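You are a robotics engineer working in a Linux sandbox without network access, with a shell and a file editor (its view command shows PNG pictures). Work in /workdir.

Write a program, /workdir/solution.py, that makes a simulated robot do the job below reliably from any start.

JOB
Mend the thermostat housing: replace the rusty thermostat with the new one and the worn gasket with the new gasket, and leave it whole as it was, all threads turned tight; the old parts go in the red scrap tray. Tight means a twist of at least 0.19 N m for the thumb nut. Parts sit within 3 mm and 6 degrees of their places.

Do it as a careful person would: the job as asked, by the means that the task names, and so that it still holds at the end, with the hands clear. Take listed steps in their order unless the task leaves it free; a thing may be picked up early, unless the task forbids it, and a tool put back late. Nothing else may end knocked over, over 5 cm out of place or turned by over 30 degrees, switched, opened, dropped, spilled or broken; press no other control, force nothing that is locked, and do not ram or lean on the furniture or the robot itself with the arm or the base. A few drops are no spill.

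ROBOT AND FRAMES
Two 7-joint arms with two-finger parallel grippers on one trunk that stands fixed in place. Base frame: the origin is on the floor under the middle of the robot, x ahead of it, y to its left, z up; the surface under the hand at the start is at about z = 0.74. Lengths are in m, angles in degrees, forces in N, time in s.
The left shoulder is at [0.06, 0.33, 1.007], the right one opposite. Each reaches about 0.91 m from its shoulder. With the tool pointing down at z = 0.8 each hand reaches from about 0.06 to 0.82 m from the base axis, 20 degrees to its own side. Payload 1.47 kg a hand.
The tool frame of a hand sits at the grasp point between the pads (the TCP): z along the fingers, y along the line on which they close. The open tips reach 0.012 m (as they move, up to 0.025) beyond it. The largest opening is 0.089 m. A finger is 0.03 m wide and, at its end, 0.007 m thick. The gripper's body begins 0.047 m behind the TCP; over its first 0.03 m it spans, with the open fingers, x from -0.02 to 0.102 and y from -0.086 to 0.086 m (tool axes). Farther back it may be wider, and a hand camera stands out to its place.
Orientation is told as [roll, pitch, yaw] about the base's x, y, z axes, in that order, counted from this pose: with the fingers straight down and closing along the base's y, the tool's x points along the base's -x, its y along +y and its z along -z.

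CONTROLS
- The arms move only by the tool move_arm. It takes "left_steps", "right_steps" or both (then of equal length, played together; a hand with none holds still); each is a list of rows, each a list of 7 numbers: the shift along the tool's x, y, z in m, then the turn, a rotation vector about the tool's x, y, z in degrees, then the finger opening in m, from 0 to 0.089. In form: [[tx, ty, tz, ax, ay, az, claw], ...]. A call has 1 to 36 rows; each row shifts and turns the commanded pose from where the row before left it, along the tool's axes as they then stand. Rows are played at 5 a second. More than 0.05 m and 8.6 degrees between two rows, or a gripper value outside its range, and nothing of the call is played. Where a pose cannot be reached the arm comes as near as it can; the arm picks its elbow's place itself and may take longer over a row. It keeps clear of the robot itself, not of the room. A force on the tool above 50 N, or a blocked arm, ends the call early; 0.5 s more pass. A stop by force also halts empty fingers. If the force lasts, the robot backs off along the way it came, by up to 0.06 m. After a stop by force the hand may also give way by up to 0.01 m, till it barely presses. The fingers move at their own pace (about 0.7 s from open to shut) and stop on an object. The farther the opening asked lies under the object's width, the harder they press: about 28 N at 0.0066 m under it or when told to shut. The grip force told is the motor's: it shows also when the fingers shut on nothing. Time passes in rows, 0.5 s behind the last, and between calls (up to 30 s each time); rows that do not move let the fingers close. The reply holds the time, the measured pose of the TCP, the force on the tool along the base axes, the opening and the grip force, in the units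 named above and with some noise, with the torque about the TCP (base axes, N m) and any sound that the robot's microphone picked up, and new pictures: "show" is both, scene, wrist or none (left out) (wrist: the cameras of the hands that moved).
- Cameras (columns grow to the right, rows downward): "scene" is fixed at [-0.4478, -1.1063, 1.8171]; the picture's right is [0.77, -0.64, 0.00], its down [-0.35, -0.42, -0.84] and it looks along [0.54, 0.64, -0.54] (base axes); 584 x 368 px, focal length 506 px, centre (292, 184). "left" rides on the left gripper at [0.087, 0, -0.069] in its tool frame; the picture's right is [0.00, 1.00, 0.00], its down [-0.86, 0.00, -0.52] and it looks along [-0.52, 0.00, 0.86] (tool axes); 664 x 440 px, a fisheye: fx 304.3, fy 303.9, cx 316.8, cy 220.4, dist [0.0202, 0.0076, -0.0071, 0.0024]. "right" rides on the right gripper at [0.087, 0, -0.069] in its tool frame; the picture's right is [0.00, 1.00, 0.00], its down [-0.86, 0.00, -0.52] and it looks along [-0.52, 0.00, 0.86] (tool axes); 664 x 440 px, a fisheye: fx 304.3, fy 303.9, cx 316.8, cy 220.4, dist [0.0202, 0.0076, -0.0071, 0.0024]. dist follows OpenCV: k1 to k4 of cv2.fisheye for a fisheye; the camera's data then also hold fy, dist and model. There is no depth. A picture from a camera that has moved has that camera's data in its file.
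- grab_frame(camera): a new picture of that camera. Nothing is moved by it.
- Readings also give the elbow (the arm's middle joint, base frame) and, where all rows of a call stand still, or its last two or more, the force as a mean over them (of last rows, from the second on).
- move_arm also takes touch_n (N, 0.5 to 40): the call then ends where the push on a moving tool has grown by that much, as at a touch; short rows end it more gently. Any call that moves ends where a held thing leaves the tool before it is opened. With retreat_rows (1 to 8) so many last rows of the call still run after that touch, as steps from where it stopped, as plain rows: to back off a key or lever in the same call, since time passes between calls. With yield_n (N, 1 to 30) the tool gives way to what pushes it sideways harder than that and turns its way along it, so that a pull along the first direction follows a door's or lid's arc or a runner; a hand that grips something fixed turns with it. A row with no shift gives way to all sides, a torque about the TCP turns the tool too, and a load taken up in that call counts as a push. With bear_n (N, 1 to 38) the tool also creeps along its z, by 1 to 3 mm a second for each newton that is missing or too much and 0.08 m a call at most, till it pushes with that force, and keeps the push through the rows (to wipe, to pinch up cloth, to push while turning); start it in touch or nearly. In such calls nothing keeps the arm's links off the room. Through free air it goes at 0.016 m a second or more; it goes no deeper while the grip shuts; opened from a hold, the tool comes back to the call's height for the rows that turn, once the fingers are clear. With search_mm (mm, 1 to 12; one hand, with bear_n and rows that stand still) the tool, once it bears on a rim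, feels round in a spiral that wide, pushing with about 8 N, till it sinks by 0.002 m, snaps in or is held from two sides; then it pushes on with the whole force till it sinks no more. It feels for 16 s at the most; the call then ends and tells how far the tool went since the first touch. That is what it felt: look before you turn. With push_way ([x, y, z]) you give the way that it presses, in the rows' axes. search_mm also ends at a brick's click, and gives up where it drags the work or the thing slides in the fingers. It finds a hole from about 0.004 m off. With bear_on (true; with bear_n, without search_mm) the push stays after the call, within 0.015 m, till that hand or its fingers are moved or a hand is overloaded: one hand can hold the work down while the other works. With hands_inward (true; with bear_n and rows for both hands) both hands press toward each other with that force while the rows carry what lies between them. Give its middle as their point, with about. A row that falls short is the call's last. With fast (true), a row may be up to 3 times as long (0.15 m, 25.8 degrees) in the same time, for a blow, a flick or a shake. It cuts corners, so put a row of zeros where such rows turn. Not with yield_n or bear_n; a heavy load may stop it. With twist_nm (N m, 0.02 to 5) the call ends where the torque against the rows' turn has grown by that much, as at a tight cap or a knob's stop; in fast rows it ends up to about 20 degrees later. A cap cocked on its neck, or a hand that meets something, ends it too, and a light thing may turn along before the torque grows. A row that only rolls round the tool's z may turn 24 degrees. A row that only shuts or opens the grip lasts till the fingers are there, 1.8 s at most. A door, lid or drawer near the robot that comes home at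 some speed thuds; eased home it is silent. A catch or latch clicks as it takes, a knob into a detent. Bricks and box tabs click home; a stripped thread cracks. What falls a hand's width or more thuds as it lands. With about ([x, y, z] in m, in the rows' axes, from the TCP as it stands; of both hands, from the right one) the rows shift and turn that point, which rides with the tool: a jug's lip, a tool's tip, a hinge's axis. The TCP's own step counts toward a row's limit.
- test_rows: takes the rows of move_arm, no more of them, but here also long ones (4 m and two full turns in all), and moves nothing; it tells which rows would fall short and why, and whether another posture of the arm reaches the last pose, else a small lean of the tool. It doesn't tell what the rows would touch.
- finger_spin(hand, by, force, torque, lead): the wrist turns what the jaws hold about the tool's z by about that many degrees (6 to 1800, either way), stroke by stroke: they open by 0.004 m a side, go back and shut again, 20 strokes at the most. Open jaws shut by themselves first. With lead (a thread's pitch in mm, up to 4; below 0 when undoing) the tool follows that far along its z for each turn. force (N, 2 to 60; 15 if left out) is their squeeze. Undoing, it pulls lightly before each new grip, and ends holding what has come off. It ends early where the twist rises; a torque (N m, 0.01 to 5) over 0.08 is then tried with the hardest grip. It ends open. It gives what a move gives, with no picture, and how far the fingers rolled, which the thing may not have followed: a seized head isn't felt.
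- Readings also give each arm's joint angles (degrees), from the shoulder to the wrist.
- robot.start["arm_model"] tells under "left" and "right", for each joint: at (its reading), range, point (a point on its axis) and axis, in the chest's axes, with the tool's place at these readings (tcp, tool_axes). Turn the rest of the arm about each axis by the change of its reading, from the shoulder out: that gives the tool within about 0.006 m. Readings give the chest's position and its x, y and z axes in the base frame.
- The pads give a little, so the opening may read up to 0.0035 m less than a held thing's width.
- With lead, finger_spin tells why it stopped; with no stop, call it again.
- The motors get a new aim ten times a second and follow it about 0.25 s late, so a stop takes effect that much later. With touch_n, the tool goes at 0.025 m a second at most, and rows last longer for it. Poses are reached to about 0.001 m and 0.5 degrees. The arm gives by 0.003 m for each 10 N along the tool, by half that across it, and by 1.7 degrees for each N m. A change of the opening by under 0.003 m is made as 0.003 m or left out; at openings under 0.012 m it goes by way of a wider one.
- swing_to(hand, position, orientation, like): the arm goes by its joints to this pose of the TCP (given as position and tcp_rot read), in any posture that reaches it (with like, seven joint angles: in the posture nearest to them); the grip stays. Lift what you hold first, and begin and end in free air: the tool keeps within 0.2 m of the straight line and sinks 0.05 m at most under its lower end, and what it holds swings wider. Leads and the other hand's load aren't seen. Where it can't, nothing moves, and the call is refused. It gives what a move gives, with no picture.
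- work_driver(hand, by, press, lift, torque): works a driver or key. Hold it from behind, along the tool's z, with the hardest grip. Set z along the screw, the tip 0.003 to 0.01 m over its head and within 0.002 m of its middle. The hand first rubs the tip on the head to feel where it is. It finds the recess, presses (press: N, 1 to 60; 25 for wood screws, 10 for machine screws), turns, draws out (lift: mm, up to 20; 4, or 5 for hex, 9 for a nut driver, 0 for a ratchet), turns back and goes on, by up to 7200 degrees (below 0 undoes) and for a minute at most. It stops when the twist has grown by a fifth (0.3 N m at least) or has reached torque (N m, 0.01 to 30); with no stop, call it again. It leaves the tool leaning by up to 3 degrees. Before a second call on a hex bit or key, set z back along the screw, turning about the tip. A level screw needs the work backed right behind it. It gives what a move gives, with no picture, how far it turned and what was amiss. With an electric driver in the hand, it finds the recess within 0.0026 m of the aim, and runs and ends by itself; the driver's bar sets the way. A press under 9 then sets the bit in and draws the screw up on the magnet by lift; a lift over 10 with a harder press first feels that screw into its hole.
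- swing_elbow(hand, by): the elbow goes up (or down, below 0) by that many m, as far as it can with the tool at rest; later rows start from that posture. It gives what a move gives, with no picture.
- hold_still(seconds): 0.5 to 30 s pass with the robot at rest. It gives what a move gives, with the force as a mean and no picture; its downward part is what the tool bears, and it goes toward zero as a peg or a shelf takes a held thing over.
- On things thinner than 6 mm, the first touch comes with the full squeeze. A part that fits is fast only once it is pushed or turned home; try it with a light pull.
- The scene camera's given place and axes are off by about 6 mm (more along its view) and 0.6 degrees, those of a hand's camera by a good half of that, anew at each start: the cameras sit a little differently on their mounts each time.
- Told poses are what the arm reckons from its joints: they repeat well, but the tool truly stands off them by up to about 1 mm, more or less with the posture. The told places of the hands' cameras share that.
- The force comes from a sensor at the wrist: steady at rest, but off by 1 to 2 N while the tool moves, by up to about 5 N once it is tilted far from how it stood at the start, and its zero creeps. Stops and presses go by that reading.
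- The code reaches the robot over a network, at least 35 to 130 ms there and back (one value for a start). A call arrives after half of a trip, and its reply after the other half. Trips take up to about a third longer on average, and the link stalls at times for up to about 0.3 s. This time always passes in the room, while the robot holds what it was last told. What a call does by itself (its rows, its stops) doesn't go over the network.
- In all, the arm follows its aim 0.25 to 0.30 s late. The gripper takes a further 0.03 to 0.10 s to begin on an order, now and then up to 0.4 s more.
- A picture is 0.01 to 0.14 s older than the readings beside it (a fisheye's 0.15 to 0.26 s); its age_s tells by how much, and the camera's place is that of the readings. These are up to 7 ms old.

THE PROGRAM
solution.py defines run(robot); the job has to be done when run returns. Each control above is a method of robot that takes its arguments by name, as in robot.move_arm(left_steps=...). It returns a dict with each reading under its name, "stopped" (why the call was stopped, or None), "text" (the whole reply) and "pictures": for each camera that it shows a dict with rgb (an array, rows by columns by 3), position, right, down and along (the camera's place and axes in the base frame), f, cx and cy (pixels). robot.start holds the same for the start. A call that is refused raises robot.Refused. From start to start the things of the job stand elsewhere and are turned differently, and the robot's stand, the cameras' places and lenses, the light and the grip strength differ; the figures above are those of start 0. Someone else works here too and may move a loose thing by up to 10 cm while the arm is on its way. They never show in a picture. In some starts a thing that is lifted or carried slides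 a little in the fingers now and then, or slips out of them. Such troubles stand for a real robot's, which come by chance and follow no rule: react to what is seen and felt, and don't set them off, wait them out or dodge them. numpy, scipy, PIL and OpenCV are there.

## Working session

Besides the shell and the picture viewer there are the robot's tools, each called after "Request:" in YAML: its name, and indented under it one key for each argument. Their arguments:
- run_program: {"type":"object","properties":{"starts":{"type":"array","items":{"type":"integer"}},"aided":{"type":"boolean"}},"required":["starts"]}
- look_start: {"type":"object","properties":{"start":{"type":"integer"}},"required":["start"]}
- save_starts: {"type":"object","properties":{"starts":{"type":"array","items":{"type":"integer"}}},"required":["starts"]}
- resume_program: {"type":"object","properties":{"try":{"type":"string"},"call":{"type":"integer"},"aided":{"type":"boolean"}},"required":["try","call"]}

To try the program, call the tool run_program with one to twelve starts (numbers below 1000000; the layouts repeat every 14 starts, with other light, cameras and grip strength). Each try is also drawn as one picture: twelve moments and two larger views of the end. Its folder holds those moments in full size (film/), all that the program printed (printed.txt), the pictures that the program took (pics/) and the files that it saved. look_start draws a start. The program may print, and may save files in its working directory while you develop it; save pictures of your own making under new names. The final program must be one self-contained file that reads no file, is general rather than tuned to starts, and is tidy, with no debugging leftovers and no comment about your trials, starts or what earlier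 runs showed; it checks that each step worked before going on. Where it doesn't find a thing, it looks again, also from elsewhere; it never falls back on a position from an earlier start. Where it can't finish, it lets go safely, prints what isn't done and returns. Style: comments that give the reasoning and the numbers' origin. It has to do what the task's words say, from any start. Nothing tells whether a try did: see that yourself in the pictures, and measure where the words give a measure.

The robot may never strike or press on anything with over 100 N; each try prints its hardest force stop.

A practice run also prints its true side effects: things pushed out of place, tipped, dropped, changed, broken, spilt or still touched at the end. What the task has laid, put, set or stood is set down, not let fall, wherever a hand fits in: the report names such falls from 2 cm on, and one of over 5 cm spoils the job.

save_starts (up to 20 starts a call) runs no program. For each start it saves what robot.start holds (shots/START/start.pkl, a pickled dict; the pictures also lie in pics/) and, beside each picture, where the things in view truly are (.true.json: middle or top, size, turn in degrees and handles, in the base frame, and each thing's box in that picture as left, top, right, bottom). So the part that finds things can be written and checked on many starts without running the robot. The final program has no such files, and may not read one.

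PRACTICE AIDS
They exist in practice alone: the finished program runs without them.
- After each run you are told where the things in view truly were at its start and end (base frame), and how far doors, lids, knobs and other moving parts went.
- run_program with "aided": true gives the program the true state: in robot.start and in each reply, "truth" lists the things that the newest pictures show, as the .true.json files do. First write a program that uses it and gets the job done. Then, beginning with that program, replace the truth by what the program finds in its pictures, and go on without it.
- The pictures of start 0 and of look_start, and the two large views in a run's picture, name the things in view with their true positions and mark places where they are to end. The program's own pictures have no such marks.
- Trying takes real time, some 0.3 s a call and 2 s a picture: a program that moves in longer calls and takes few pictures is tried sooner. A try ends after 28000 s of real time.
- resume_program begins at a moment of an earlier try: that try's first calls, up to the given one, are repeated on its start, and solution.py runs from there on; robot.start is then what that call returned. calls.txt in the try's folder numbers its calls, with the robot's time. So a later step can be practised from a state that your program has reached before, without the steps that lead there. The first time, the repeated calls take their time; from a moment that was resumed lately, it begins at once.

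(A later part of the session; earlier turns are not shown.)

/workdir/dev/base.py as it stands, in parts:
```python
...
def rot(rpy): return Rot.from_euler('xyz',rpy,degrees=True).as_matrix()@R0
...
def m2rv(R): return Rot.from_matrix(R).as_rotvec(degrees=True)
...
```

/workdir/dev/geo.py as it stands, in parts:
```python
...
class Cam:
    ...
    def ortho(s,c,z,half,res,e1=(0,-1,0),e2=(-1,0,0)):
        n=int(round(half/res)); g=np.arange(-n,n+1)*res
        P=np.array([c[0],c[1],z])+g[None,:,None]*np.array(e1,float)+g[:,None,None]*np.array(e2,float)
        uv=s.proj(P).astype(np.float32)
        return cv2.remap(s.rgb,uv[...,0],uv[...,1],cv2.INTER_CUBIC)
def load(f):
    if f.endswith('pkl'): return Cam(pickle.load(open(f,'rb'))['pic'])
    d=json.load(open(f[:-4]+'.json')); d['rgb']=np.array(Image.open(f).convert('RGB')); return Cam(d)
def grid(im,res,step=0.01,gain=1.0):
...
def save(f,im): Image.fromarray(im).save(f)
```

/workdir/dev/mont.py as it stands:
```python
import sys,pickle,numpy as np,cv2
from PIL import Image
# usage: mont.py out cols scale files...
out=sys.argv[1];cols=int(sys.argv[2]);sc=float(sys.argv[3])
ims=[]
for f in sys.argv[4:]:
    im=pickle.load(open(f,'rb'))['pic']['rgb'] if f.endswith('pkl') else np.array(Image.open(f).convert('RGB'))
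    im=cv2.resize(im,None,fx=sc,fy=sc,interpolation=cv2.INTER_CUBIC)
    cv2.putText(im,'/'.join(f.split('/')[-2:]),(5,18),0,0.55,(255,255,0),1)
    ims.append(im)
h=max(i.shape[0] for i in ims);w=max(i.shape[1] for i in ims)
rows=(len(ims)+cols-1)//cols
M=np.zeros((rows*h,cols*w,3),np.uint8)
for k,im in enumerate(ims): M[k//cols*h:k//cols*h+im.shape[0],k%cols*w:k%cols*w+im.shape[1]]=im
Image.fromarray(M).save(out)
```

View /tmp/m.png

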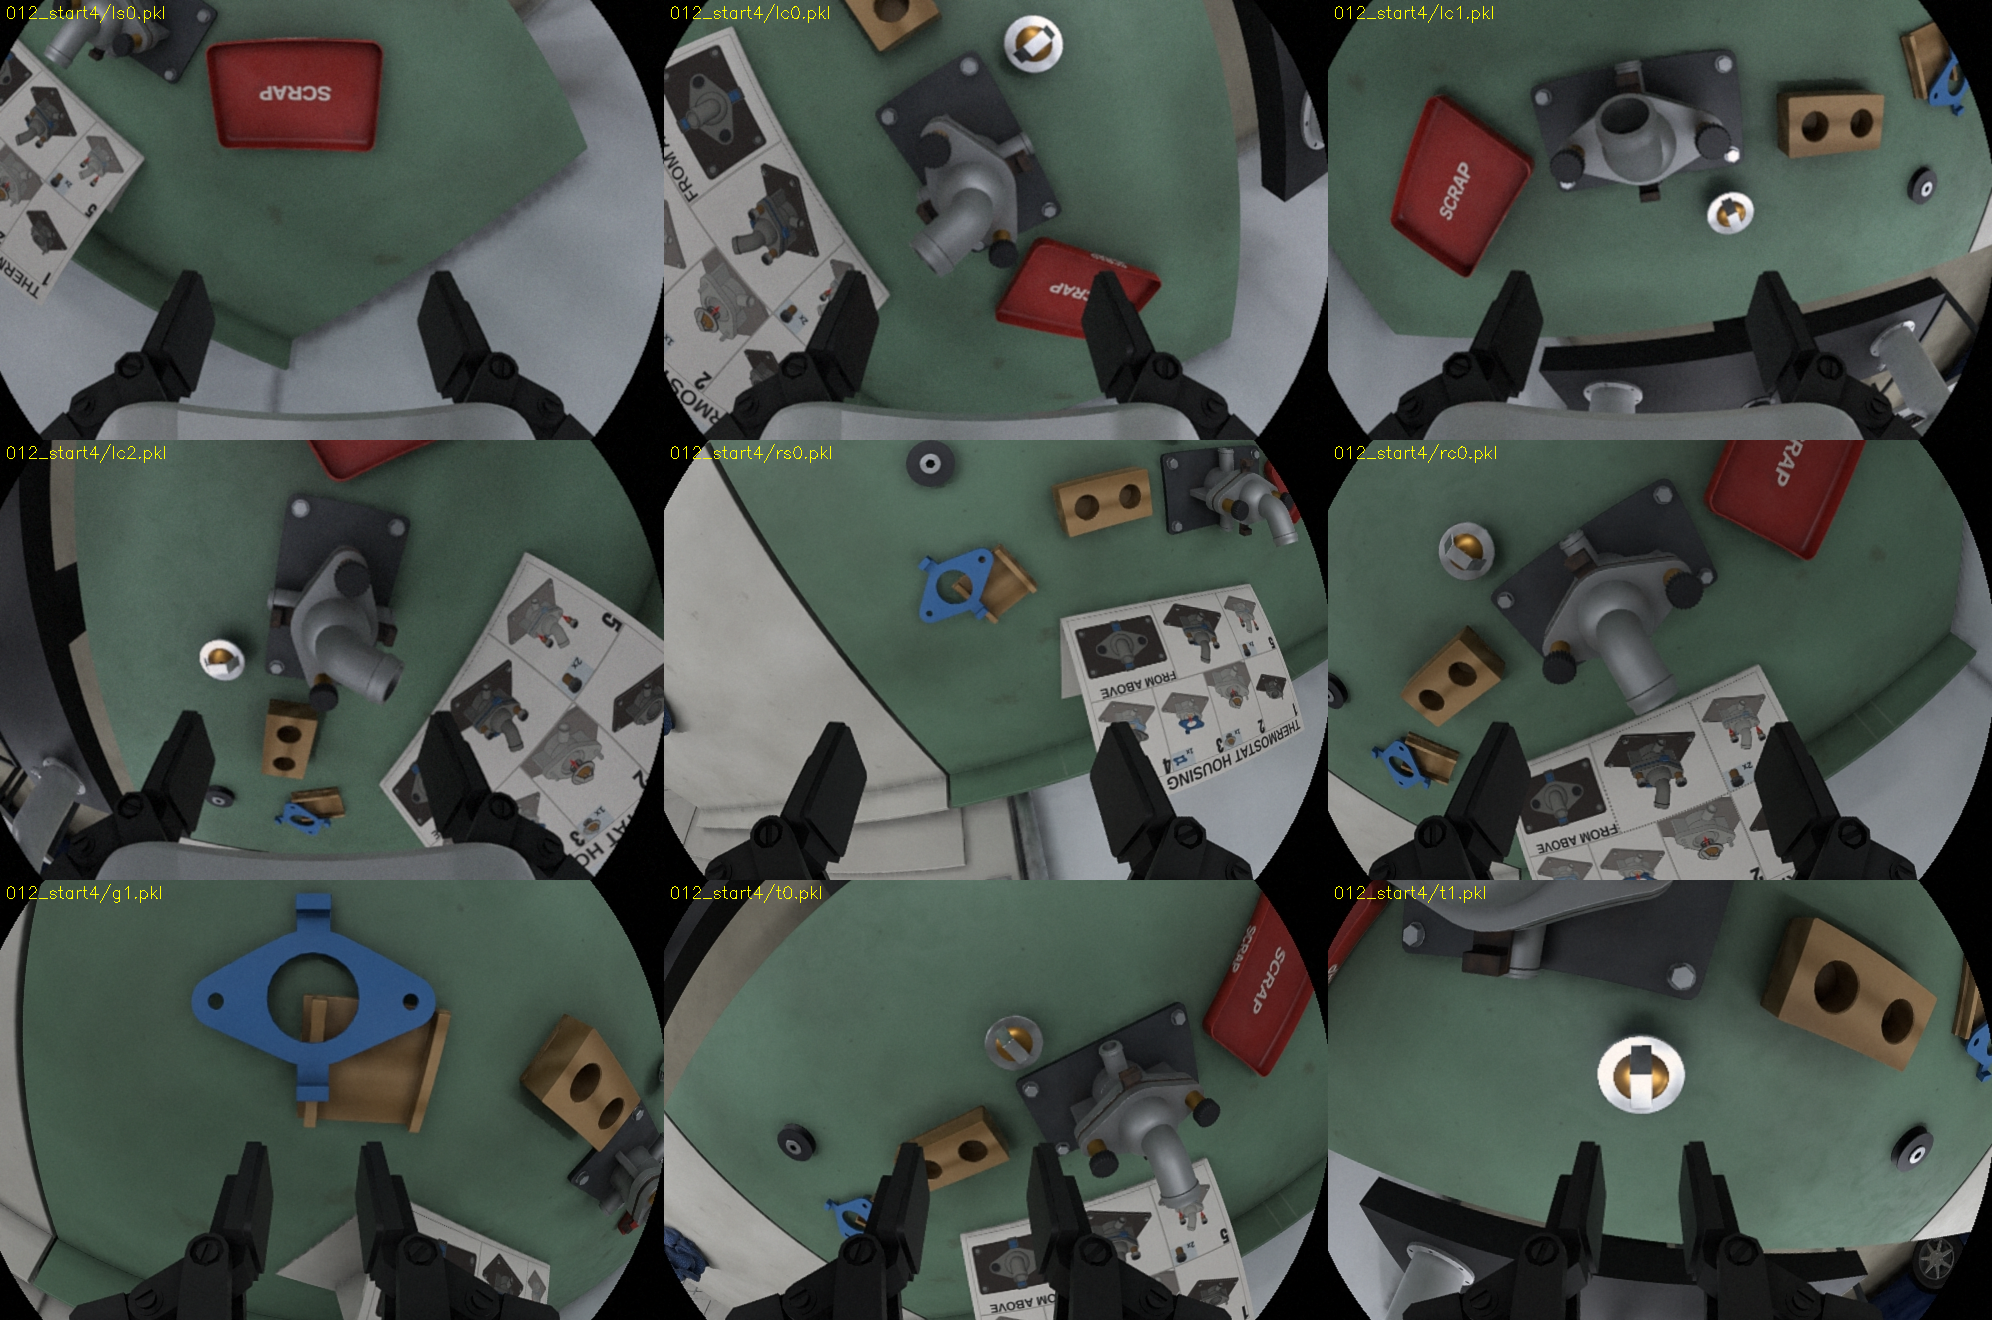

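```bash
cd /workdir; ls runs/012_start4 runs/012_start4/pics | head -60; cat runs/012_start4/pics/*_left.json | head -c 900; echo; python - <<'EOF'
import pickle,numpy as np
d=pickle.load(open('runs/012_start4/lc0.pkl','rb'))
print({k:v for k,v in d['pic'].items() if k!='rgb'})
for t in d['truth']: print(t)
s=pickle.load(open('shots/4/start.pkl','rb'))
print(s['arm_model']['left'])
for i in (0,1,2,3,4,5):
    s=pickle.load(open(f'shots/{i}/start.pkl','rb'))
    for h in('left','right'):
        p=s['pictures'][h]; print(i,h,np.round(np.array(p['position'])-s[h+'_position'],4),p['along'],p['f'],p['fy'],p['cx'],p['cy'],p['dist'],p['rgb'].shape)
EOF
```

```text
runs/012_start4:
calls.txt
film
film.png
g0.pkl
g1.pkl
lc0.pkl
lc1.pkl
lc2.pkl
ls0.pkl
pics
printed.txt
rc0.pkl
rc1.pkl
rc2.pkl
rs0.pkl
solution.py
t0.pkl
t1.pkl

runs/012_start4/pics:
000_left.json
000_left.png
000_right.json
000_right.png
000_scene.json
000_scene.png
003_left.json
003_left.png
006_left.json
006_left.png
008_left.json
008_left.png
011_left.json
011_left.png
015_right.json
015_right.png
018_right.json
018_right.png
020_right.json
020_right.png
023_right.json
023_right.png
026_right.json
026_right.png
029_right.json
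029_right.png
033_right.json
033_right.png
035_right.json
035_right.png
{"position": [0.2815, 0.2797, 1.1728], "right": [-0.0006, 1.0, 0.0003], "down": [0.8559, 0.0004, 0.517], "along": [0.5171, 0.0006, -0.8559], "f": 304.3, "cx": 316.8, "cy": 220.4, "fy": 303.9, "dist": [0.0202, 0.0076, -0.0071, 0.0024], "model": "fisheye", "age_s": 0.244}{"position": [0.4374, 0.3918, 1.135], "right": [-0.6375, 0.7672, -0.0713], "down": [0.5564, 0.5223, 0.6463], "along": [0.533, 0.3723, -0.7597], "f": 304.3, "cx": 316.8, "cy": 220.4, "fy": 303.9, "dist": [0.0202, 0.0076, -0.0071, 0.0024], "model": "fisheye", "age_s": 0.222}{"position": [0.5322, 0.076, 1.0508], "right": [-0.8668, 0.4987, 0.0001], "down": [0.4273, 0.7427, 0.5155], "along": [0.257, 0.4468, -0.8569], "f": 304.3, "cx": 316.8, "cy": 220.4, "fy": 303.9, "dist": [0.0202, 0.0076, -0.0071, 0.0024], "model": "fisheye", "age_s": 0.239}{"position": [0.6595, 0.1544, 1.0496], "right": [-0.1749, -0.9846, 0.0022], "down": [
{'position': array([0.5322, 0.076 , 1.0508]), 'right': array([-8.668e-01,  4.987e-01,  1.000e-04]), 'down': array([0.4273, 0.7427, 0.5155]), 'along': array([ 0.257 ,  0.4468, -0.8569]), 'f': 304.3, 'cx': 316.8, 'cy': 220.4, 'fy': 303.9, 'dist': array([ 0.0202,  0.0076, -0.0071,  0.0024]), 'model': 'fisheye', 'age_s': 0.239}
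{'name': 'new thermostat', 'centre': [0.485, 0.088, 0.763], 'size': [0.054, 0.054, 0.047], 'yaw': -166.0, 'tilt': 0, 'foot_top_z': [0.74, 0.787]}
{'name': 'new gasket', 'centre': [0.628, -0.265, 0.757], 'size': [0.138, 0.112, 0.012], 'yaw': -63.0, 'tilt': 11, 'foot_top_z': [0.74, 0.774]}
{'name': 'water outlet', 'centre': [0.6, 0.17, 0.855], 'size': [0.138, 0.085, 0.095], 'yaw': -90.0, 'tilt': 0, 'foot_top_z': [0.808, 0.903]}
{'name': 'thumb nut', 'centre': [0.595, 0.224, 0.834], 'size': [0.026, 0.026, 0.032], 'yaw': -90.0, 'tilt': 0, 'foot_top_z': [0.818, 0.85]}
{'name': 'thumb nut', 'centre': [0.595, 0.116, 0.834], 'size': [0.026, 0.026, 0.032], 'yaw': -90.0, 'tilt': 0, 'foot_top_z': [0.818, 0.85]}
{'name': 'worn gasket', 'centre': [0.595, 0.17, 0.81], 'size': [0.138, 0.112, 0.012], 'yaw': -90.0, 'tilt': 0, 'foot_top_z': [0.804, 0.816]}
{'name': 'red scrap tray', 'top': [0.562, 0.42, 0.744], 'size': [0.214, 0.144], 'yaw': -50.0}
{'name': 'drilled block', 'centre': [0.575, -0.04, 0.756], 'size': [0.124, 0.064, 0.032], 'yaw': -90.0, 'tilt': 0, 'foot_top_z': [0.74, 0.772]}
{'name': 'thermostat leaflet', 'centre': [0.869, 0.059, 0.873], 'size': [0.42, 0.193, 0.265], 'yaw': -98.0, 'tilt': 0, 'foot_top_z': [0.74, 1.005]}
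{'name': 'red scrap tray', 'centre': [0.562, 0.42, 0.752], 'size': [0.22, 0.15, 0.024], 'yaw': -50.0, 'tilt': 0, 'foot_top_z': [0.74, 0.764]}
{'name': 'belt pulley', 'centre': [0.467, -0.23, 0.749], 'size': [0.056, 0.055, 0.018], 'yaw': -92.0, 'tilt': 0, 'foot_top_z': [0.74, 0.758]}
{'name': 'ribbed board', 'centre': [0.652, -0.212, 0.748], 'size': [0.09, 0.084, 0.016], 'yaw': -67.0, 'tilt': 0, 'foot_top_z': [0.74, 0.756]}
{'at': [48.72, -36.73, -26.46, 122.88, -15.49, 90.88, -153.27], 'range': [[-175.0, 175.0], [-116.0, 118.0], [-175.0, 175.0], [-3.0, 181.0], [-175.0, 175.0], [-95.0, 178.0], [-175.0, 175.0]], 'point': [[0.06, 0.33, 0.0], [0.06, 0.33, 0.0], [-0.0556, 0.4617, 0.2348], [-0.0132, 0.4488, 0.2629], [0.301, 0.3136, 0.3426], [0.301, 0.3136, 0.3426], [0.3688, 0.2795, 0.2455]], 'axis': [[0.0, 0.0, -1.0], [0.7515, 0.6597, 0.0], [0.3945, -0.4494, -0.8015], [0.4371, 0.859, -0.2665], [-0.893, 0.4499, -0.0146], [0.45, 0.8931, 0.0005], [0.0005, -0.0009, 1.0]], 'slides': [False, False, False, False, False, False, False], 'tcp': [0.3687, 0.2797, 0.0957], 'tool_axes': [[-1.0, 0.0003, 0.0005], [0.0003, 1.0, 0.0009], [-0.0005, 0.0009, -1.0]]}
0 left [-0.086  -0.0001  0.0701] [ 5.184e-01  8.000e-04 -8.551e-01] 304.3 303.9 316.8 220.4 [ 0.0202  0.0076 -0.0071  0.0024] (440, 664, 3)
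0 right [-0.086  -0.001   0.0684] [ 5.174e-01  4.000e-04 -8.557e-01] 304.3 303.9 316.8 220.4 [ 0.0202  0.0076 -0.0071  0.0024] (440, 664, 3)
1 left [-0.0868  0.0001  0.0699] [ 0.5172  0.0017 -0.8559] 304.3 303.9 316.8 220.4 [ 0.0202  0.0076 -0.0071  0.0024] (440, 664, 3)
1 right [-0.0861  0.0005  0.0684] [ 5.155e-01  3.000e-04 -8.569e-01] 304.3 303.9 316.8 220.4 [ 0.0202  0.0076 -0.0071  0.0024] (440, 664, 3)
2 left [-0.0868 -0.0007  0.0699] [ 0.5168  0.002  -0.8561] 304.3 303.9 316.8 220.4 [ 0.0202  0.0076 -0.0071  0.0024] (440, 664, 3)
2 right [-0.0876 -0.0003  0.0685] [ 0.5168  0.0038 -0.8561] 304.3 303.9 316.8 220.4 [ 0.0202  0.0076 -0.0071  0.0024] (440, 664, 3)
3 left [-0.087  -0.0005  0.07  ] [ 0.5172  0.0023 -0.8559] 304.3 303.9 316.8 220.4 [ 0.0202  0.0076 -0.0071  0.0024] (440, 664, 3)
3 right [-0.0878  0.0002  0.0682] [ 0.5186  0.0033 -0.855 ] 304.3 303.9 316.8 220.4 [ 0.0202  0.0076 -0.0071  0.0024] (440, 664, 3)
4 left [-0.0871 -0.0001  0.0701] [ 5.171e-01  6.000e-04 -8.559e-01] 304.3 303.9 316.8 220.4 [ 0.0202  0.0076 -0.0071  0.0024] (440, 664, 3)
4 right [-0.0869  0.0009  0.0686] [ 5.168e-01  2.000e-04 -8.562e-01] 304.3 303.9 316.8 220.4 [ 0.0202  0.0076 -0.0071  0.0024] (440, 664, 3)
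5 left [-0.0865 -0.0003  0.0697] [ 0.5196  0.0009 -0.8544] 304.3 303.9 316.8 220.4 [ 0.0202  0.0076 -0.0071  0.0024] (440, 664, 3)
5 right [-0.087  -0.0008  0.0684] [ 5.186e-01  3.000e-04 -8.551e-01] 304.3 303.9 316.8 220.4 [ 0.0202  0.0076 -0.0071  0.0024] (440, 664, 3)
```

```bash
cd /workdir; python - <<'EOF'
import pickle,numpy as np,sys,glob
sys.path.insert(0,'dev')
from base import *
np.set_printoptions(suppress=True,precision=2)
for st in (2,4):
  for n in ('ls0','lc0','lc1','lc2','rs0','rc0','rc1','rc2','g0','g1','t0'):
    d=pickle.load(open(f'runs/012_start{st}/{n}.pkl','rb')); h='left' if n[0]=='l' else 'right'
    p=np.array(d['rd'][h+'_position']); R=rot(d['rd'][h+'_tcp_rot']); c=d['pic']
    C=np.array([c['right'],c['down'],c['along']]).T
    N=np.array([[0,1,0],[-0.8559,0,-0.5171],[-0.5171,0,0.8559]]).T
    print(st,n,R.T@(c['position']-p)*1000,m2rv(R.T@C@N.T),c['age_s'])
EOF
```

```text
2 ls0 [ 87.1   -0.3  -69.99] [-0.03 -0.04 -0.06] 0.175
2 lc0 [ 87.2   -0.16 -69.8 ] [-0.09  0.01 -0.11] 0.157
2 lc1 [ 86.44   0.6  -69.6 ] [ 0.01 -0.04 -0.12] 0.167
2 lc2 [ 86.28  -0.38 -69.75] [ 0.01  0.08 -0.05] 0.181
2 rs0 [ 87.83   0.24 -68.16] [-0.1   0.01 -0.16] 0.212
2 rc0 [ 87.27  -0.58 -68.6 ] [-0.06  0.03 -0.09] 0.216
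2 rc1 [ 86.04  -0.18 -68.45] [ 0.11  0.06 -0.07] 0.191
2 rc2 [ 86.78   0.72 -68.55] [ 0.01 -0.02 -0.11] 0.203
2 g0 [ 87.48   0.14 -68.5 ] [-0.04 -0.01 -0.08] 0.212
2 g1 [ 87.44   0.34 -68.3 ] [-0.04  0.03 -0.07] 0.197
2 t0 [ 87.65  -0.26 -68.6 ] [-0.06  0.01 -0.06] 0.198
4 ls0 [ 87.06   0.81 -69.17] [ 0.04 -0.12  0.02] 0.222
4 lc0 [ 87.05   0.16 -70.05] [-0.    0.01 -0.09] 0.239
4 lc1 [ 86.04   0.05 -69.75] [-0.03  0.07 -0.03] 0.241
4 lc2 [ 86.28  -0.23 -69.75] [0.03 0.02 0.03] 0.223
4 rs0 [ 87.4    0.29 -68.64] [ 0.01 -0.08 -0.07] 0.204
4 rc0 [ 87.17   0.18 -69.27] [-0.05 -0.02 -0.09] 0.181
4 rc1 [ 86.6   -0.54 -68.16] [-0.07  0.02 -0.01] 0.183
4 rc2 [ 86.12   0.44 -68.75] [ 0.03  0.06 -0.02] 0.198
4 g0 [ 87.5   -0.47 -68.7 ] [0.2  0.02 0.09] 0.187
4 g1 [ 86.82   0.58 -68.7 ] [ 0.02 -0.01 -0.02] 0.204
4 t0 [ 87.54   0.46 -68.65] [-0.   -0.03 -0.07] 0.186
```

```bash
mkdir -p /workdir/dev/src; cd /workdir/dev; python - <<'EOF'
from geo import *
ims=[]
for f,z in (('012_start4/lc1',0.748),('012_start4/lc2',0.748),('012_start4/rc0',0.748)):
    c=load(f'../runs/{f}.pkl'); ims.append(grid(c.ortho([0.595,0.17],z,0.125,0.0004),0.0004,0.01,1.6))
save('/tmp/a.png',np.hstack(ims))
EOF
cd ..; python dev/mont.py /tmp/m.png 3 1.0 runs/007_start0/{g0,g2,t0,t3,e0,e1,n1,n4,n6}.pkl
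```

```text
(no output)
```

View /tmp/a.png

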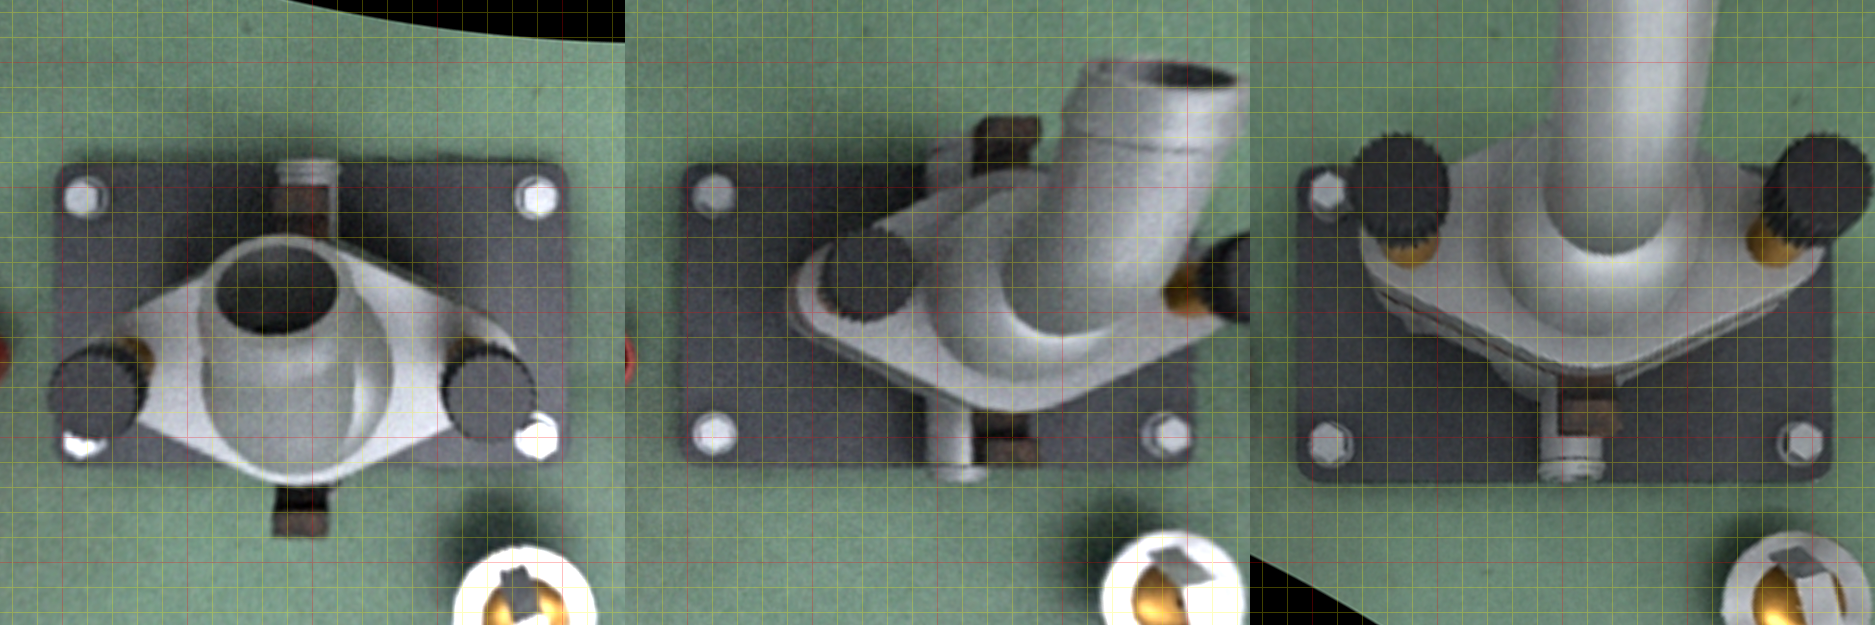

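View /tmp/m.png

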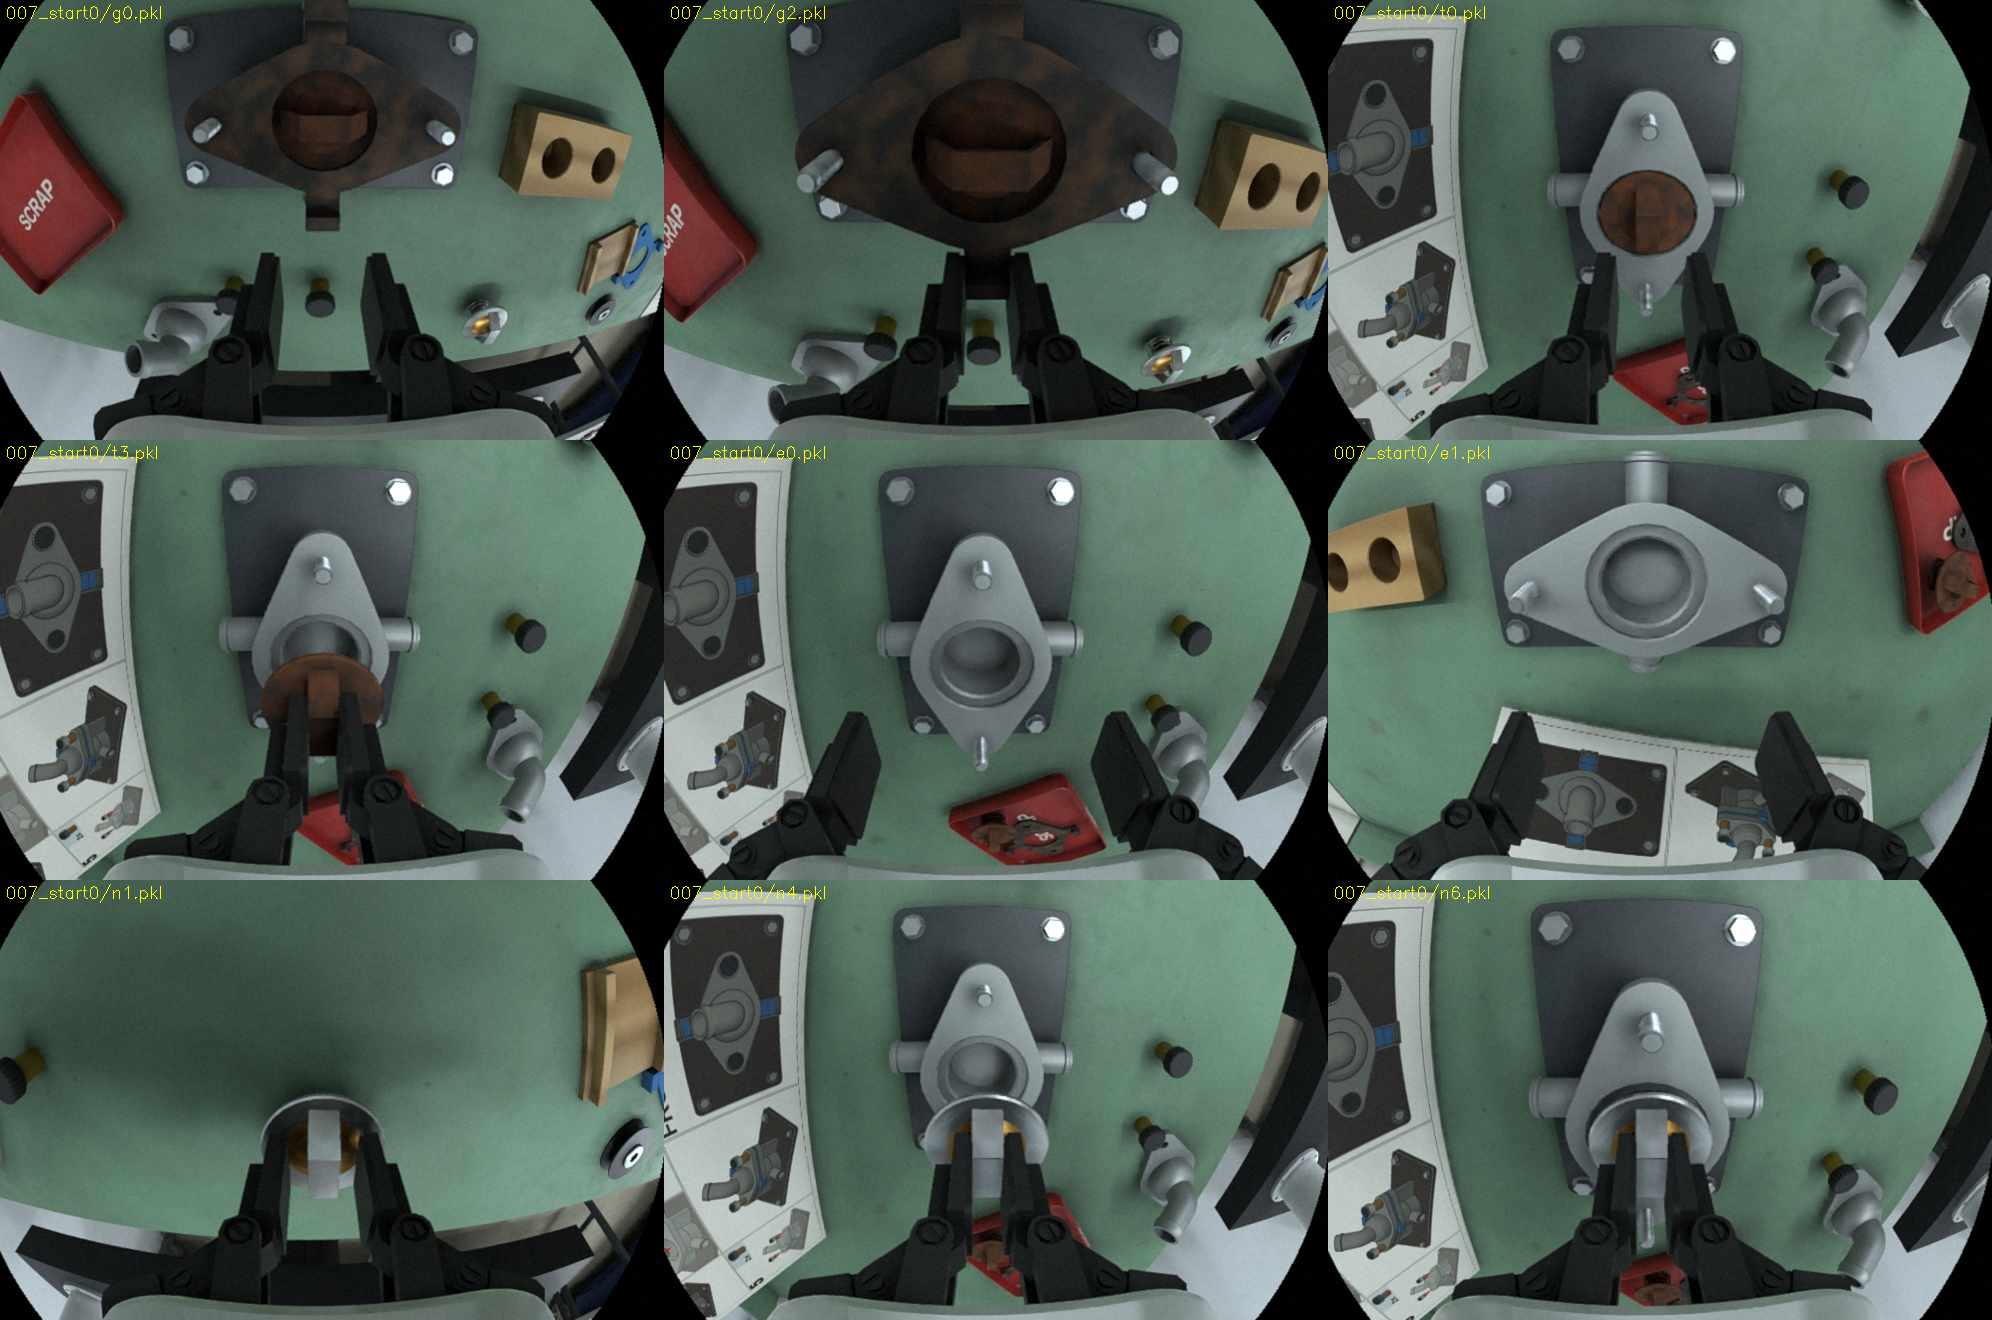

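```bash
cd /workdir/dev/src; cat > 00_head.py <<'EOF'
import time
from collections import namedtuple

import cv2
import numpy as np
from scipy.optimize import least_squares
from scipy.spatial import ConvexHull
from scipy.spatial.transform import Rotation

MM = 0.001
BENCH = 0.74  # height of the bench top, from the job's description
X, Y, Z = np.eye(3)


class Trouble(Exception):
    """A step that could not be done; the text says why."""


# ---------------------------------------------------------------------------
# Poses: 4 x 4 matrices, lengths in m, angles in degrees
# ---------------------------------------------------------------------------

def unit(v):
    return v / (np.linalg.norm(v, axis=-1, keepdims=True) + 1e-12)


def turn(vector):
    return Rotation.from_rotvec(vector, degrees=True).as_matrix()


def turn_vector(matrix):
    return Rotation.from_matrix(matrix).as_rotvec(degrees=True)


def pose(place=(0, 0, 0), axes=None):
    result = np.eye(4)
    result[:3, 3] = place
    if axes is not None:
        result[:3, :3] = axes
    return result


def inverse(frame):
    return pose(-frame[:3, :3].T @ frame[:3, 3], frame[:3, :3].T)


def carry_points(frame, points):
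    return points @ frame[:3, :3].T + frame[:3, 3]


def shifted(frame, by):
    return pose(frame[:3, 3] + by, frame[:3, :3])


def angle_between(a, b):
    return np.degrees(np.arctan2(np.linalg.norm(np.cross(a, b)), np.dot(a, b)))


def swing_between(a, b):
    """The rotation vector of the shortest turn that takes direction a to b."""
    return unit(np.cross(a, b)) * angle_between(a, b)


def nudged(frame, change, pivot):
    """frame shifted by change[:3] and turned by change[3:] about pivot, in its own axes."""
    axes = turn(change[3:])
    return frame @ pose(change[:3] + pivot - axes @ pivot, axes)
EOF
cat > 10_shapes.py <<'EOF'


# ---------------------------------------------------------------------------
# Shapes: every thing is a few convex pieces, given in mm
# ---------------------------------------------------------------------------

def ring(radius, x=0.0, y=0.0, corners=32):
    a = np.arange(corners) * 2 * np.pi / corners
    return np.column_stack([x + radius * np.cos(a), y + radius * np.sin(a)])


def level(outline, z):
    return np.column_stack([outline, np.full(len(outline), z)])


def prism(outline, low, high):
    return np.vstack([level(outline, low), level(outline, high)])


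def box(xs, ys, zs):
    return np.array([(x, y, z) for x in xs for y in ys for z in zs], float)


def rounded(half_x, half_y, radius):
    return np.vstack([ring(radius, sx * (half_x - radius), sy * (half_y - radius), 16)
                      for sx in (-1, 1) for sy in (-1, 1)])


def tube(radius, start, end):
    start, end = np.array(start, float), np.array(end, float)
    circle = level(ring(radius), 0) @ turn(swing_between(Z, end - start)).T
    return np.vstack([circle + start, circle + end])


class Piece:
    """The convex hull of some points, less round holes (x, y, radius) along z.

    A piece without a colour is only roughly known: it hides things and is kept
    clear of, but its edges are not looked for."""

    def __init__(self, points, colour=None, holes=()):
        self.points = np.asarray(points, float) * MM
        self.colour = colour
        self.holes = np.array(holes, float).reshape(-1, 3) * MM
        self.hull = ConvexHull(self.points)
        self.planes = np.unique(self.hull.equations.round(7), axis=0)
        self.middle = (self.points.min(0) + self.points.max(0)) / 2
        self.radius = np.linalg.norm(self.points - self.middle, axis=1).max()

    def gap(self, points):
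        """How far points lie outside (never overrated); below 0 inside."""
        return (points @ self.planes[:, :3].T + self.planes[:, 3]).max(1)

    def hides(self, points, eye):
        """Which of the points this piece covers as seen from eye."""
        ray = eye - points
        near = np.linalg.norm(np.cross(unit(ray), self.middle - points), axis=1) < self.radius
        start, ray = points[near], ray[near]
        # 0.1 mm of slack keeps a point on the surface from hiding itself.
        depth = start @ self.planes[:, :3].T + self.planes[:, 3] + 0.1 * MM
        rate = ray @ self.planes[:, :3].T
        reach = -depth / np.where(np.abs(rate) < 1e-12, 1e-12, rate)
        enter = np.where(rate <= -1e-12, reach, 0).max(1, initial=0)
        leave = np.where(rate > -1e-12, reach, 1).min(1, initial=1)
        hit = enter < leave
        for x, y, radius in self.holes:
            ends = [start[:, :2] + t[:, None] * ray[:, :2] - (x, y) for t in (enter, leave)]
            hit &= np.maximum(*(np.linalg.norm(e, axis=1) for e in ends)) > radius + 0.1 * MM
        near[near] = hit
        return near

    def edges(self, step):
        """Rows of: point on an edge, its direction, the normals of its two faces, length."""
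        rows = []
        normals = self.hull.equations[:, :3]
        for face, neighbours in enumerate(self.hull.neighbors):
            for corner, other in enumerate(neighbours):
                if other > face and normals[face] @ normals[other] < 0.9999:
                    a, b = self.points[np.delete(self.hull.simplices[face], corner)]
                    length = np.linalg.norm(b - a)
                    count = max(1, round(length / step))
                    rows += [[*(a + (b - a) * (k + 0.5) / count), *unit(b - a),
                              *normals[face], *normals[other], length / count] for k in range(count)]
        for x, y, radius in self.holes:
            count = max(16, round(2 * np.pi * radius / step))
            for out in level(ring(1, corners=count), 0):
                for z, side in ((self.points[:, 2].min(), -1), (self.points[:, 2].max(), 1)):
                    rows.append([*((x, y, z) + radius * out), *np.cross(Z, out),
                                 *(side * Z), *-out, 2 * np.pi * radius / count])
        return np.array(rows)


# Edge points that a camera sees, in the thing's frame. out points across the
# edge, away from the thing; rim marks the edges with background behind them.
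Edges = namedtuple("Edges", "point out length colour rim")


def pick_edges(edges, which):
    return Edges(*(field[which] for field in edges))


class Shape:
    def __init__(self, pieces, step=2.5):
        self.pieces = pieces
        self.points = np.vstack([piece.points for piece in pieces])
        self.middle = (self.points.min(0) + self.points.max(0)) / 2
        self.radius = np.linalg.norm(self.points - self.middle, axis=1).max()
        rows, colours = [np.zeros((0, 13))], []
        for piece in pieces:
            if piece.colour:
                found = piece.edges(step * MM)
                # Where pieces of one colour join there is no edge to be seen.
                for other in pieces:
                    if other is not piece and other.colour == piece.colour:
                        found = found[other.gap(found[:, :3]) > 0.05 * MM]
                rows.append(found)
                colours += [piece.colour] * len(found)
        self.rows, self.colours = np.vstack(rows), np.array(colours)

    def gap(self, points):
        return np.min([piece.gap(points) for piece in self.pieces], axis=0)

    def hides(self, points, eye):
        return np.any([piece.hides(points, eye) for piece in self.pieces], axis=0)

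    def seen_from(self, eye):
        point, along, one, two = (self.rows[:, k:k + 3] for k in (0, 3, 6, 9))
        sight = eye - point
        facing = [(normal * sight).sum(1) > 0 for normal in (one, two)]
        rim = facing[0] != facing[1]
        # Faces that meet at over 30 degrees make a crease; the rest are facets of a curve.
        shown = rim | (facing[0] & facing[1] & ((one * two).sum(1) < 0.87))
        shown[shown] = ~self.hides(point[shown], eye)
        out = unit(np.cross(along, sight))
        out *= np.where((out * (one + two)).sum(1) < 0, -1, 1)[:, None]
        length = self.rows[:, 12] * np.linalg.norm(np.cross(along, unit(sight)), axis=1)
        return pick_edges(Edges(point, out, length, self.colours, rim), shown)
EOF
cat > 15_models.py <<'EOF'


# The sizes below were measured in pictures of the hand cameras. The housing's
# origin is on the bench under its bore, a part's in the middle of its underside;
# in place, all have the housing's axes: studs along y, spout toward x.
STUD = 54
FLANGE = np.vstack([ring(38, corners=48), ring(15, 0, STUD), ring(15, 0, -STUD)])
STUD_HOLES = [(0, STUD, 4.75), (0, -STUD, 4.75)]

HOUSING = Shape(
    [Piece(prism(rounded(60, 100, 8), 0, 8), "dark"),
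     Piece(prism(FLANGE, 54, 64), "metal", [(0, 0, 28)]),
     Piece(prism(ring(33), 8, 60)),
     Piece(box((-12, 12), (-50, 50), (8, 54))),
     Piece(tube(11, (-60, 0, 30), (60, 0, 30)))]
    + [Piece(prism(ring(4, 0, y, 16), 64, 86), "metal") for y in (-STUD, STUD)]
    + [Piece(prism(ring(9, x, y, 12), 8, 15)) for x in (-47, 47) for y in (-87, 87)], step=4)


def gasket_shape(colour):
    return Shape([Piece(prism(FLANGE, 0, 4), colour, STUD_HOLES + [(0, 0, 25)])]
                 + [Piece(box((s * near, s * 56), (-9, 9), (0, high)), colour)
                    for s in (-1, 1) for near, high in ((30, 4), (47, 12))])


def thermostat_shape(metal, dome):
    return Shape([Piece(prism(ring(27, corners=48), 27, 30), metal),
                  Piece(np.vstack([level(ring(17), 30), level(ring(14), 35), level(ring(7), 39)]), dome),
                  Piece(np.vstack([box((-6, 6), (-20, 20), (30,)), box((-6, 6), (-11, 11), (47,))]), metal),
                  Piece(prism(ring(15), 0, 27))], step=2)


OUTLET = Shape([Piece(prism(FLANGE, 0, 10), "metal", STUD_HOLES),
                Piece(np.vstack([level(ring(29), 10), level(ring(25), 24), level(ring(17), 35)])),
                Piece(prism(ring(17), 30, 55), "metal"),
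                Piece(tube(17, (0, 0, 52), (33, 0, 82)), "metal")])
NUT = Shape([Piece(prism(ring(9), 0, 20), "brass"), Piece(prism(ring(13), 20, 32), "black")], step=1.5)
TRAY = Shape([Piece(prism(rounded(110, 75, 12), 0, 24), "red")], step=10)
# The leaflet is a tent card; its origin is the middle of its front edge.
LEAFLET = Shape([Piece(np.vstack([box((0, 193), (-210, 210), (0,)), box((132,), (-210, 210), (265,))]),
                       "paper")], step=15)
EOF
cat > 20_view.py <<'EOF'


# ---------------------------------------------------------------------------
# Pictures
# ---------------------------------------------------------------------------

def ramp(value, low, high):
    return np.clip((value - low) / (high - low), 0, 1)


def sample(image, pixels):
    """The image's values at pixels (any shape, last axis column and row)."""
    flat = pixels.reshape(-1, 2).astype(np.float32)
    grid = np.resize(flat, (len(flat) // 1024 + 1, 1024, 2))
    values = cv2.remap(image, grid, None, cv2.INTER_LINEAR, borderMode=cv2.BORDER_REPLICATE)
    return values.reshape(-1, *image.shape[2:])[:len(flat)].reshape(pixels.shape[:-1] + image.shape[2:])


class Mount:
    """How a camera sits on its mount, as a correction to its told pose."""

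    def __init__(self):
        self.change = np.zeros(6)


class View:
    """A picture of a hand's camera."""

    def __init__(self, picture, mount, tool, opening):
        self.picture, self.mount, self.tool = picture, mount, tool
        axes = np.array([picture["right"], picture["down"], picture["along"]], float).T
        self.told = pose(picture["position"], Rotation.from_matrix(axes).as_matrix())
        self.rgb = cv2.GaussianBlur(picture["rgb"].astype(np.float32), (0, 0), 0.8)
        self.clear = self.find_clear(opening)
        self.colours = self.find_colours()

    def camera(self, change=None):
        return nudged(self.told, self.mount.change if change is None else change, np.zeros(3))

    def project(self, points, change=None):
        """Pixels of points of the base frame, by OpenCV's fisheye model."""
        x, y, z = np.moveaxis(carry_points(inverse(self.camera(change)), points), -1, 0)
        radius = np.hypot(x, y) + 1e-12
        angle = np.arctan2(radius, z)
        k, square = self.picture["dist"], np.minimum(angle, 1.3) ** 2
        bent = angle * (1 + square * (k[0] + square * (k[1] + square * (k[2] + square * k[3])))) / radius
        return np.stack([self.picture["cx"] + self.picture["f"] * bent * x,
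                         self.picture["cy"] + self.picture["fy"] * bent * y], -1)

    def find_clear(self, opening):
        """1 where neither the lens's black rim nor the gripper is in the picture."""
        rows, columns = self.rgb.shape[:2]
        clear = np.zeros((rows, columns), np.float32)
        cv2.circle(clear, (round(self.picture["cx"]), round(self.picture["cy"])), round(1.08 * self.picture["f"]), 1, -1)
        clear[:3], clear[-50:], clear[:, :3], clear[:, -3:] = 0, 0, 0, 0
        for corners in finger_boxes(opening):
            pixels = self.project(carry_points(self.tool, corners)).round().astype(np.int32)
            cv2.fillConvexPoly(clear, cv2.convexHull(pixels), 0)
        return cv2.erode(clear, np.ones((9, 9)))

    def find_colours(self):
        """For each colour, a map of how much the pixels look like it (0 to 1).

        Light and colour cast differ between cameras, so all is judged against the
        green of the bench, which fills most of any picture. Logarithms of ratios
        stay the same in a shadow; the 10 added tames the grain of dark pixels."""
        red, green, blue = np.moveaxis(np.log(self.rgb + 10), -1, 0)
        warm, cold, light = red - green, blue - green, (red + green + blue) / 3
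        bench = (self.clear > 0) & (warm + cold < -0.25) & (cold < 0.1) & (warm < 0)
        if not bench.any():
            raise Trouble("the bench is not in the picture")
        for _ in range(2):
            middle = [np.median(channel[bench]) for channel in (warm, cold, light)]
            bench = (self.clear > 0) & (np.hypot(warm - middle[0], cold - middle[1]) < 0.12)
        warm, cold, light = warm - middle[0], cold - middle[1], light - middle[2]
        self.dbg = warm, cold, light, middle
        thing = np.maximum(ramp(np.hypot(warm, cold), 0.12, 0.24), ramp(-light, 0.8, 1.1))
        maps = {"thing": thing}
        return maps
EOF
cat > 17_gripper.py <<'EOF'


def finger_tip(opening):
    """How far the tips reach beyond the TCP: 12 mm when open, 25 mm when shut, along an arc."""
    return np.interp(opening, (0, 0.02, 0.035, 0.06, 0.075, 0.089), (0.025, 0.025, 0.024, 0.0205, 0.017, 0.012))


def finger_boxes(opening):
    """Corners of the fingers and their links in the tool frame."""
    tip, half = finger_tip(opening) / MM, opening / 2 / MM
    boxes = []
    for side in (-1, 1):
        for x, out, near, far in ((15, (0, 7), 0, 18), (15, (0, 11), 18, 38), (19, (0, 19), 38, 55), (19, (0, 34), 55, 72)):
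            boxes.append(box((-x, x), [side * (half + y) for y in out], (tip - near, tip - far)) * MM)
    return boxes
EOF
cat > ../build.sh <<'EOF'
#!/bin/bash
cd /workdir/dev; cat src/[0-9]*.py > lib.py
EOF
chmod +x ../build.sh; ../build.sh; cd ..
cat > dv.py <<'EOF'
import pickle,json,glob,sys
from lib import *
import lib
from PIL import Image
np.set_printoptions(suppress=True,precision=2,linewidth=170)
R0=np.diag([-1.,1.,-1.])
def rot(rpy): return Rotation.from_euler('xyz',rpy,degrees=True).as_matrix()@R0
def mkview(pic,rd,mounts,h=None):
    if h is None: h=min(('left','right'),key=lambda h:np.linalg.norm(np.array(rd[h+'_position'])-pic['position']))
    v=View(pic,mounts.setdefault(h,Mount()),pose(rd[h+'_position'],rot(rd[h+'_tcp_rot'])),rd[h+'_width']); v.h=h; v.rd=rd
    return v
def lv(f,mounts=None):
    d=pickle.load(open('/workdir/runs/'+f+'.pkl','rb')); v=mkview(d['pic'],d['rd'],{} if mounts is None else mounts); v.truth=d['truth']; v.name=f; return v
def startviews(i,mounts=None):
    s=pickle.load(open(f'/workdir/shots/{i}/start.pkl','rb')); mounts={} if mounts is None else mounts; out=[]
    for h in('left','right'):
        v=mkview(s['pictures'][h],s,mounts,h); v.truth=json.load(open(f'/workdir/shots/{i}/pics/000_{h}.true.json'))['things']; v.name=f'{i}{h}'; out.append(v)
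    return out
def tru(v,name): return [t for t in v.truth if t['name']==name and 'centre' in t]
def overlay(v,items,zoom=3,half=110,centre=None,gain=1.3):
    if centre is None: centre=v.project(carry_points(items[0][1],items[0][0].middle))
    M=np.array([[zoom,0,zoom*(half-centre[0])],[0,zoom,zoom*(half-centre[1])]],float); n=int(2*half*zoom)
    im=cv2.warpAffine(np.clip(v.picture['rgb']*gain,0,255).astype(np.uint8),M,(n,n),flags=cv2.INTER_CUBIC)
    for k,(sh,fr) in enumerate(items):
        eye=v.camera()[:3,3]; e=sh.seen_from(carry_points(inverse(fr),eye)); P=carry_points(fr,e.point); ok=np.ones(len(P),bool)
        for s2,f2 in items:
            if f2 is not fr: ok&=~s2.hides(carry_points(inverse(f2),P),carry_points(inverse(f2),eye))
        uv=v.project(P[ok]); c=sample(v.clear,uv)>0.5 if len(uv) else []
        for (x,y),r,cl in zip(uv@M[:,:2].T+M[:,2],e.rim[ok],c):
            if abs(x)<5000 and abs(y)<5000: cv2.circle(im,(int(x*16),int(y*16)),14,((255,255,0) if r else (255,0,255)) if cl else (255,0,0),-1,cv2.LINE_AA,4)
    cv2.putText(im,getattr(v,'name',''),(5,15),0,0.5,(255,255,255),1)
    return im
def sheet(ims,cols,f='/tmp/a.png'):
    h=max(i.shape[0] for i in ims);w=max(i.shape[1] for i in ims); rows=(len(ims)+cols-1)//cols
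    M=np.zeros((rows*h,cols*w,3),np.uint8)
    for k,im in enumerate(ims): M[k//cols*h:k//cols*h+im.shape[0],k%cols*w:k%cols*w+im.shape[1]]=im if im.ndim==3 else im[...,None]
    Image.fromarray(M).save(f)
EOF
python - <<'EOF'
from dv import *
ims=[]
for f in ('012_start4/lc0','012_start1/rc0','012_start2/t1','012_start3/g1','007_start0/t3','008_start0/o0'):
    v=lv(f); w,c,l,m=v.dbg; print(f,np.array(m))
    im=v.picture['rgb'].copy(); e=cv2.Canny((v.clear*255).astype(np.uint8),50,100)>0; im[e]=(255,255,0)
    ims+=[im,(v.colours['thing']*255).astype(np.uint8)]
sheet([cv2.resize(i,None,fx=0.75,fy=0.75,interpolation=cv2.INTER_AREA) for i in ims],4)
EOF
```

```text
012_start4/lc0 [-0.21 -0.12  4.5 ]
012_start1/rc0 [-0.23 -0.14  4.66]
012_start2/t1 [-0.22 -0.15  4.83]
012_start3/g1 [-0.21 -0.16  4.74]
007_start0/t3 [-0.26 -0.15  4.66]
008_start0/o0 [-0.27 -0.15  4.64]
```

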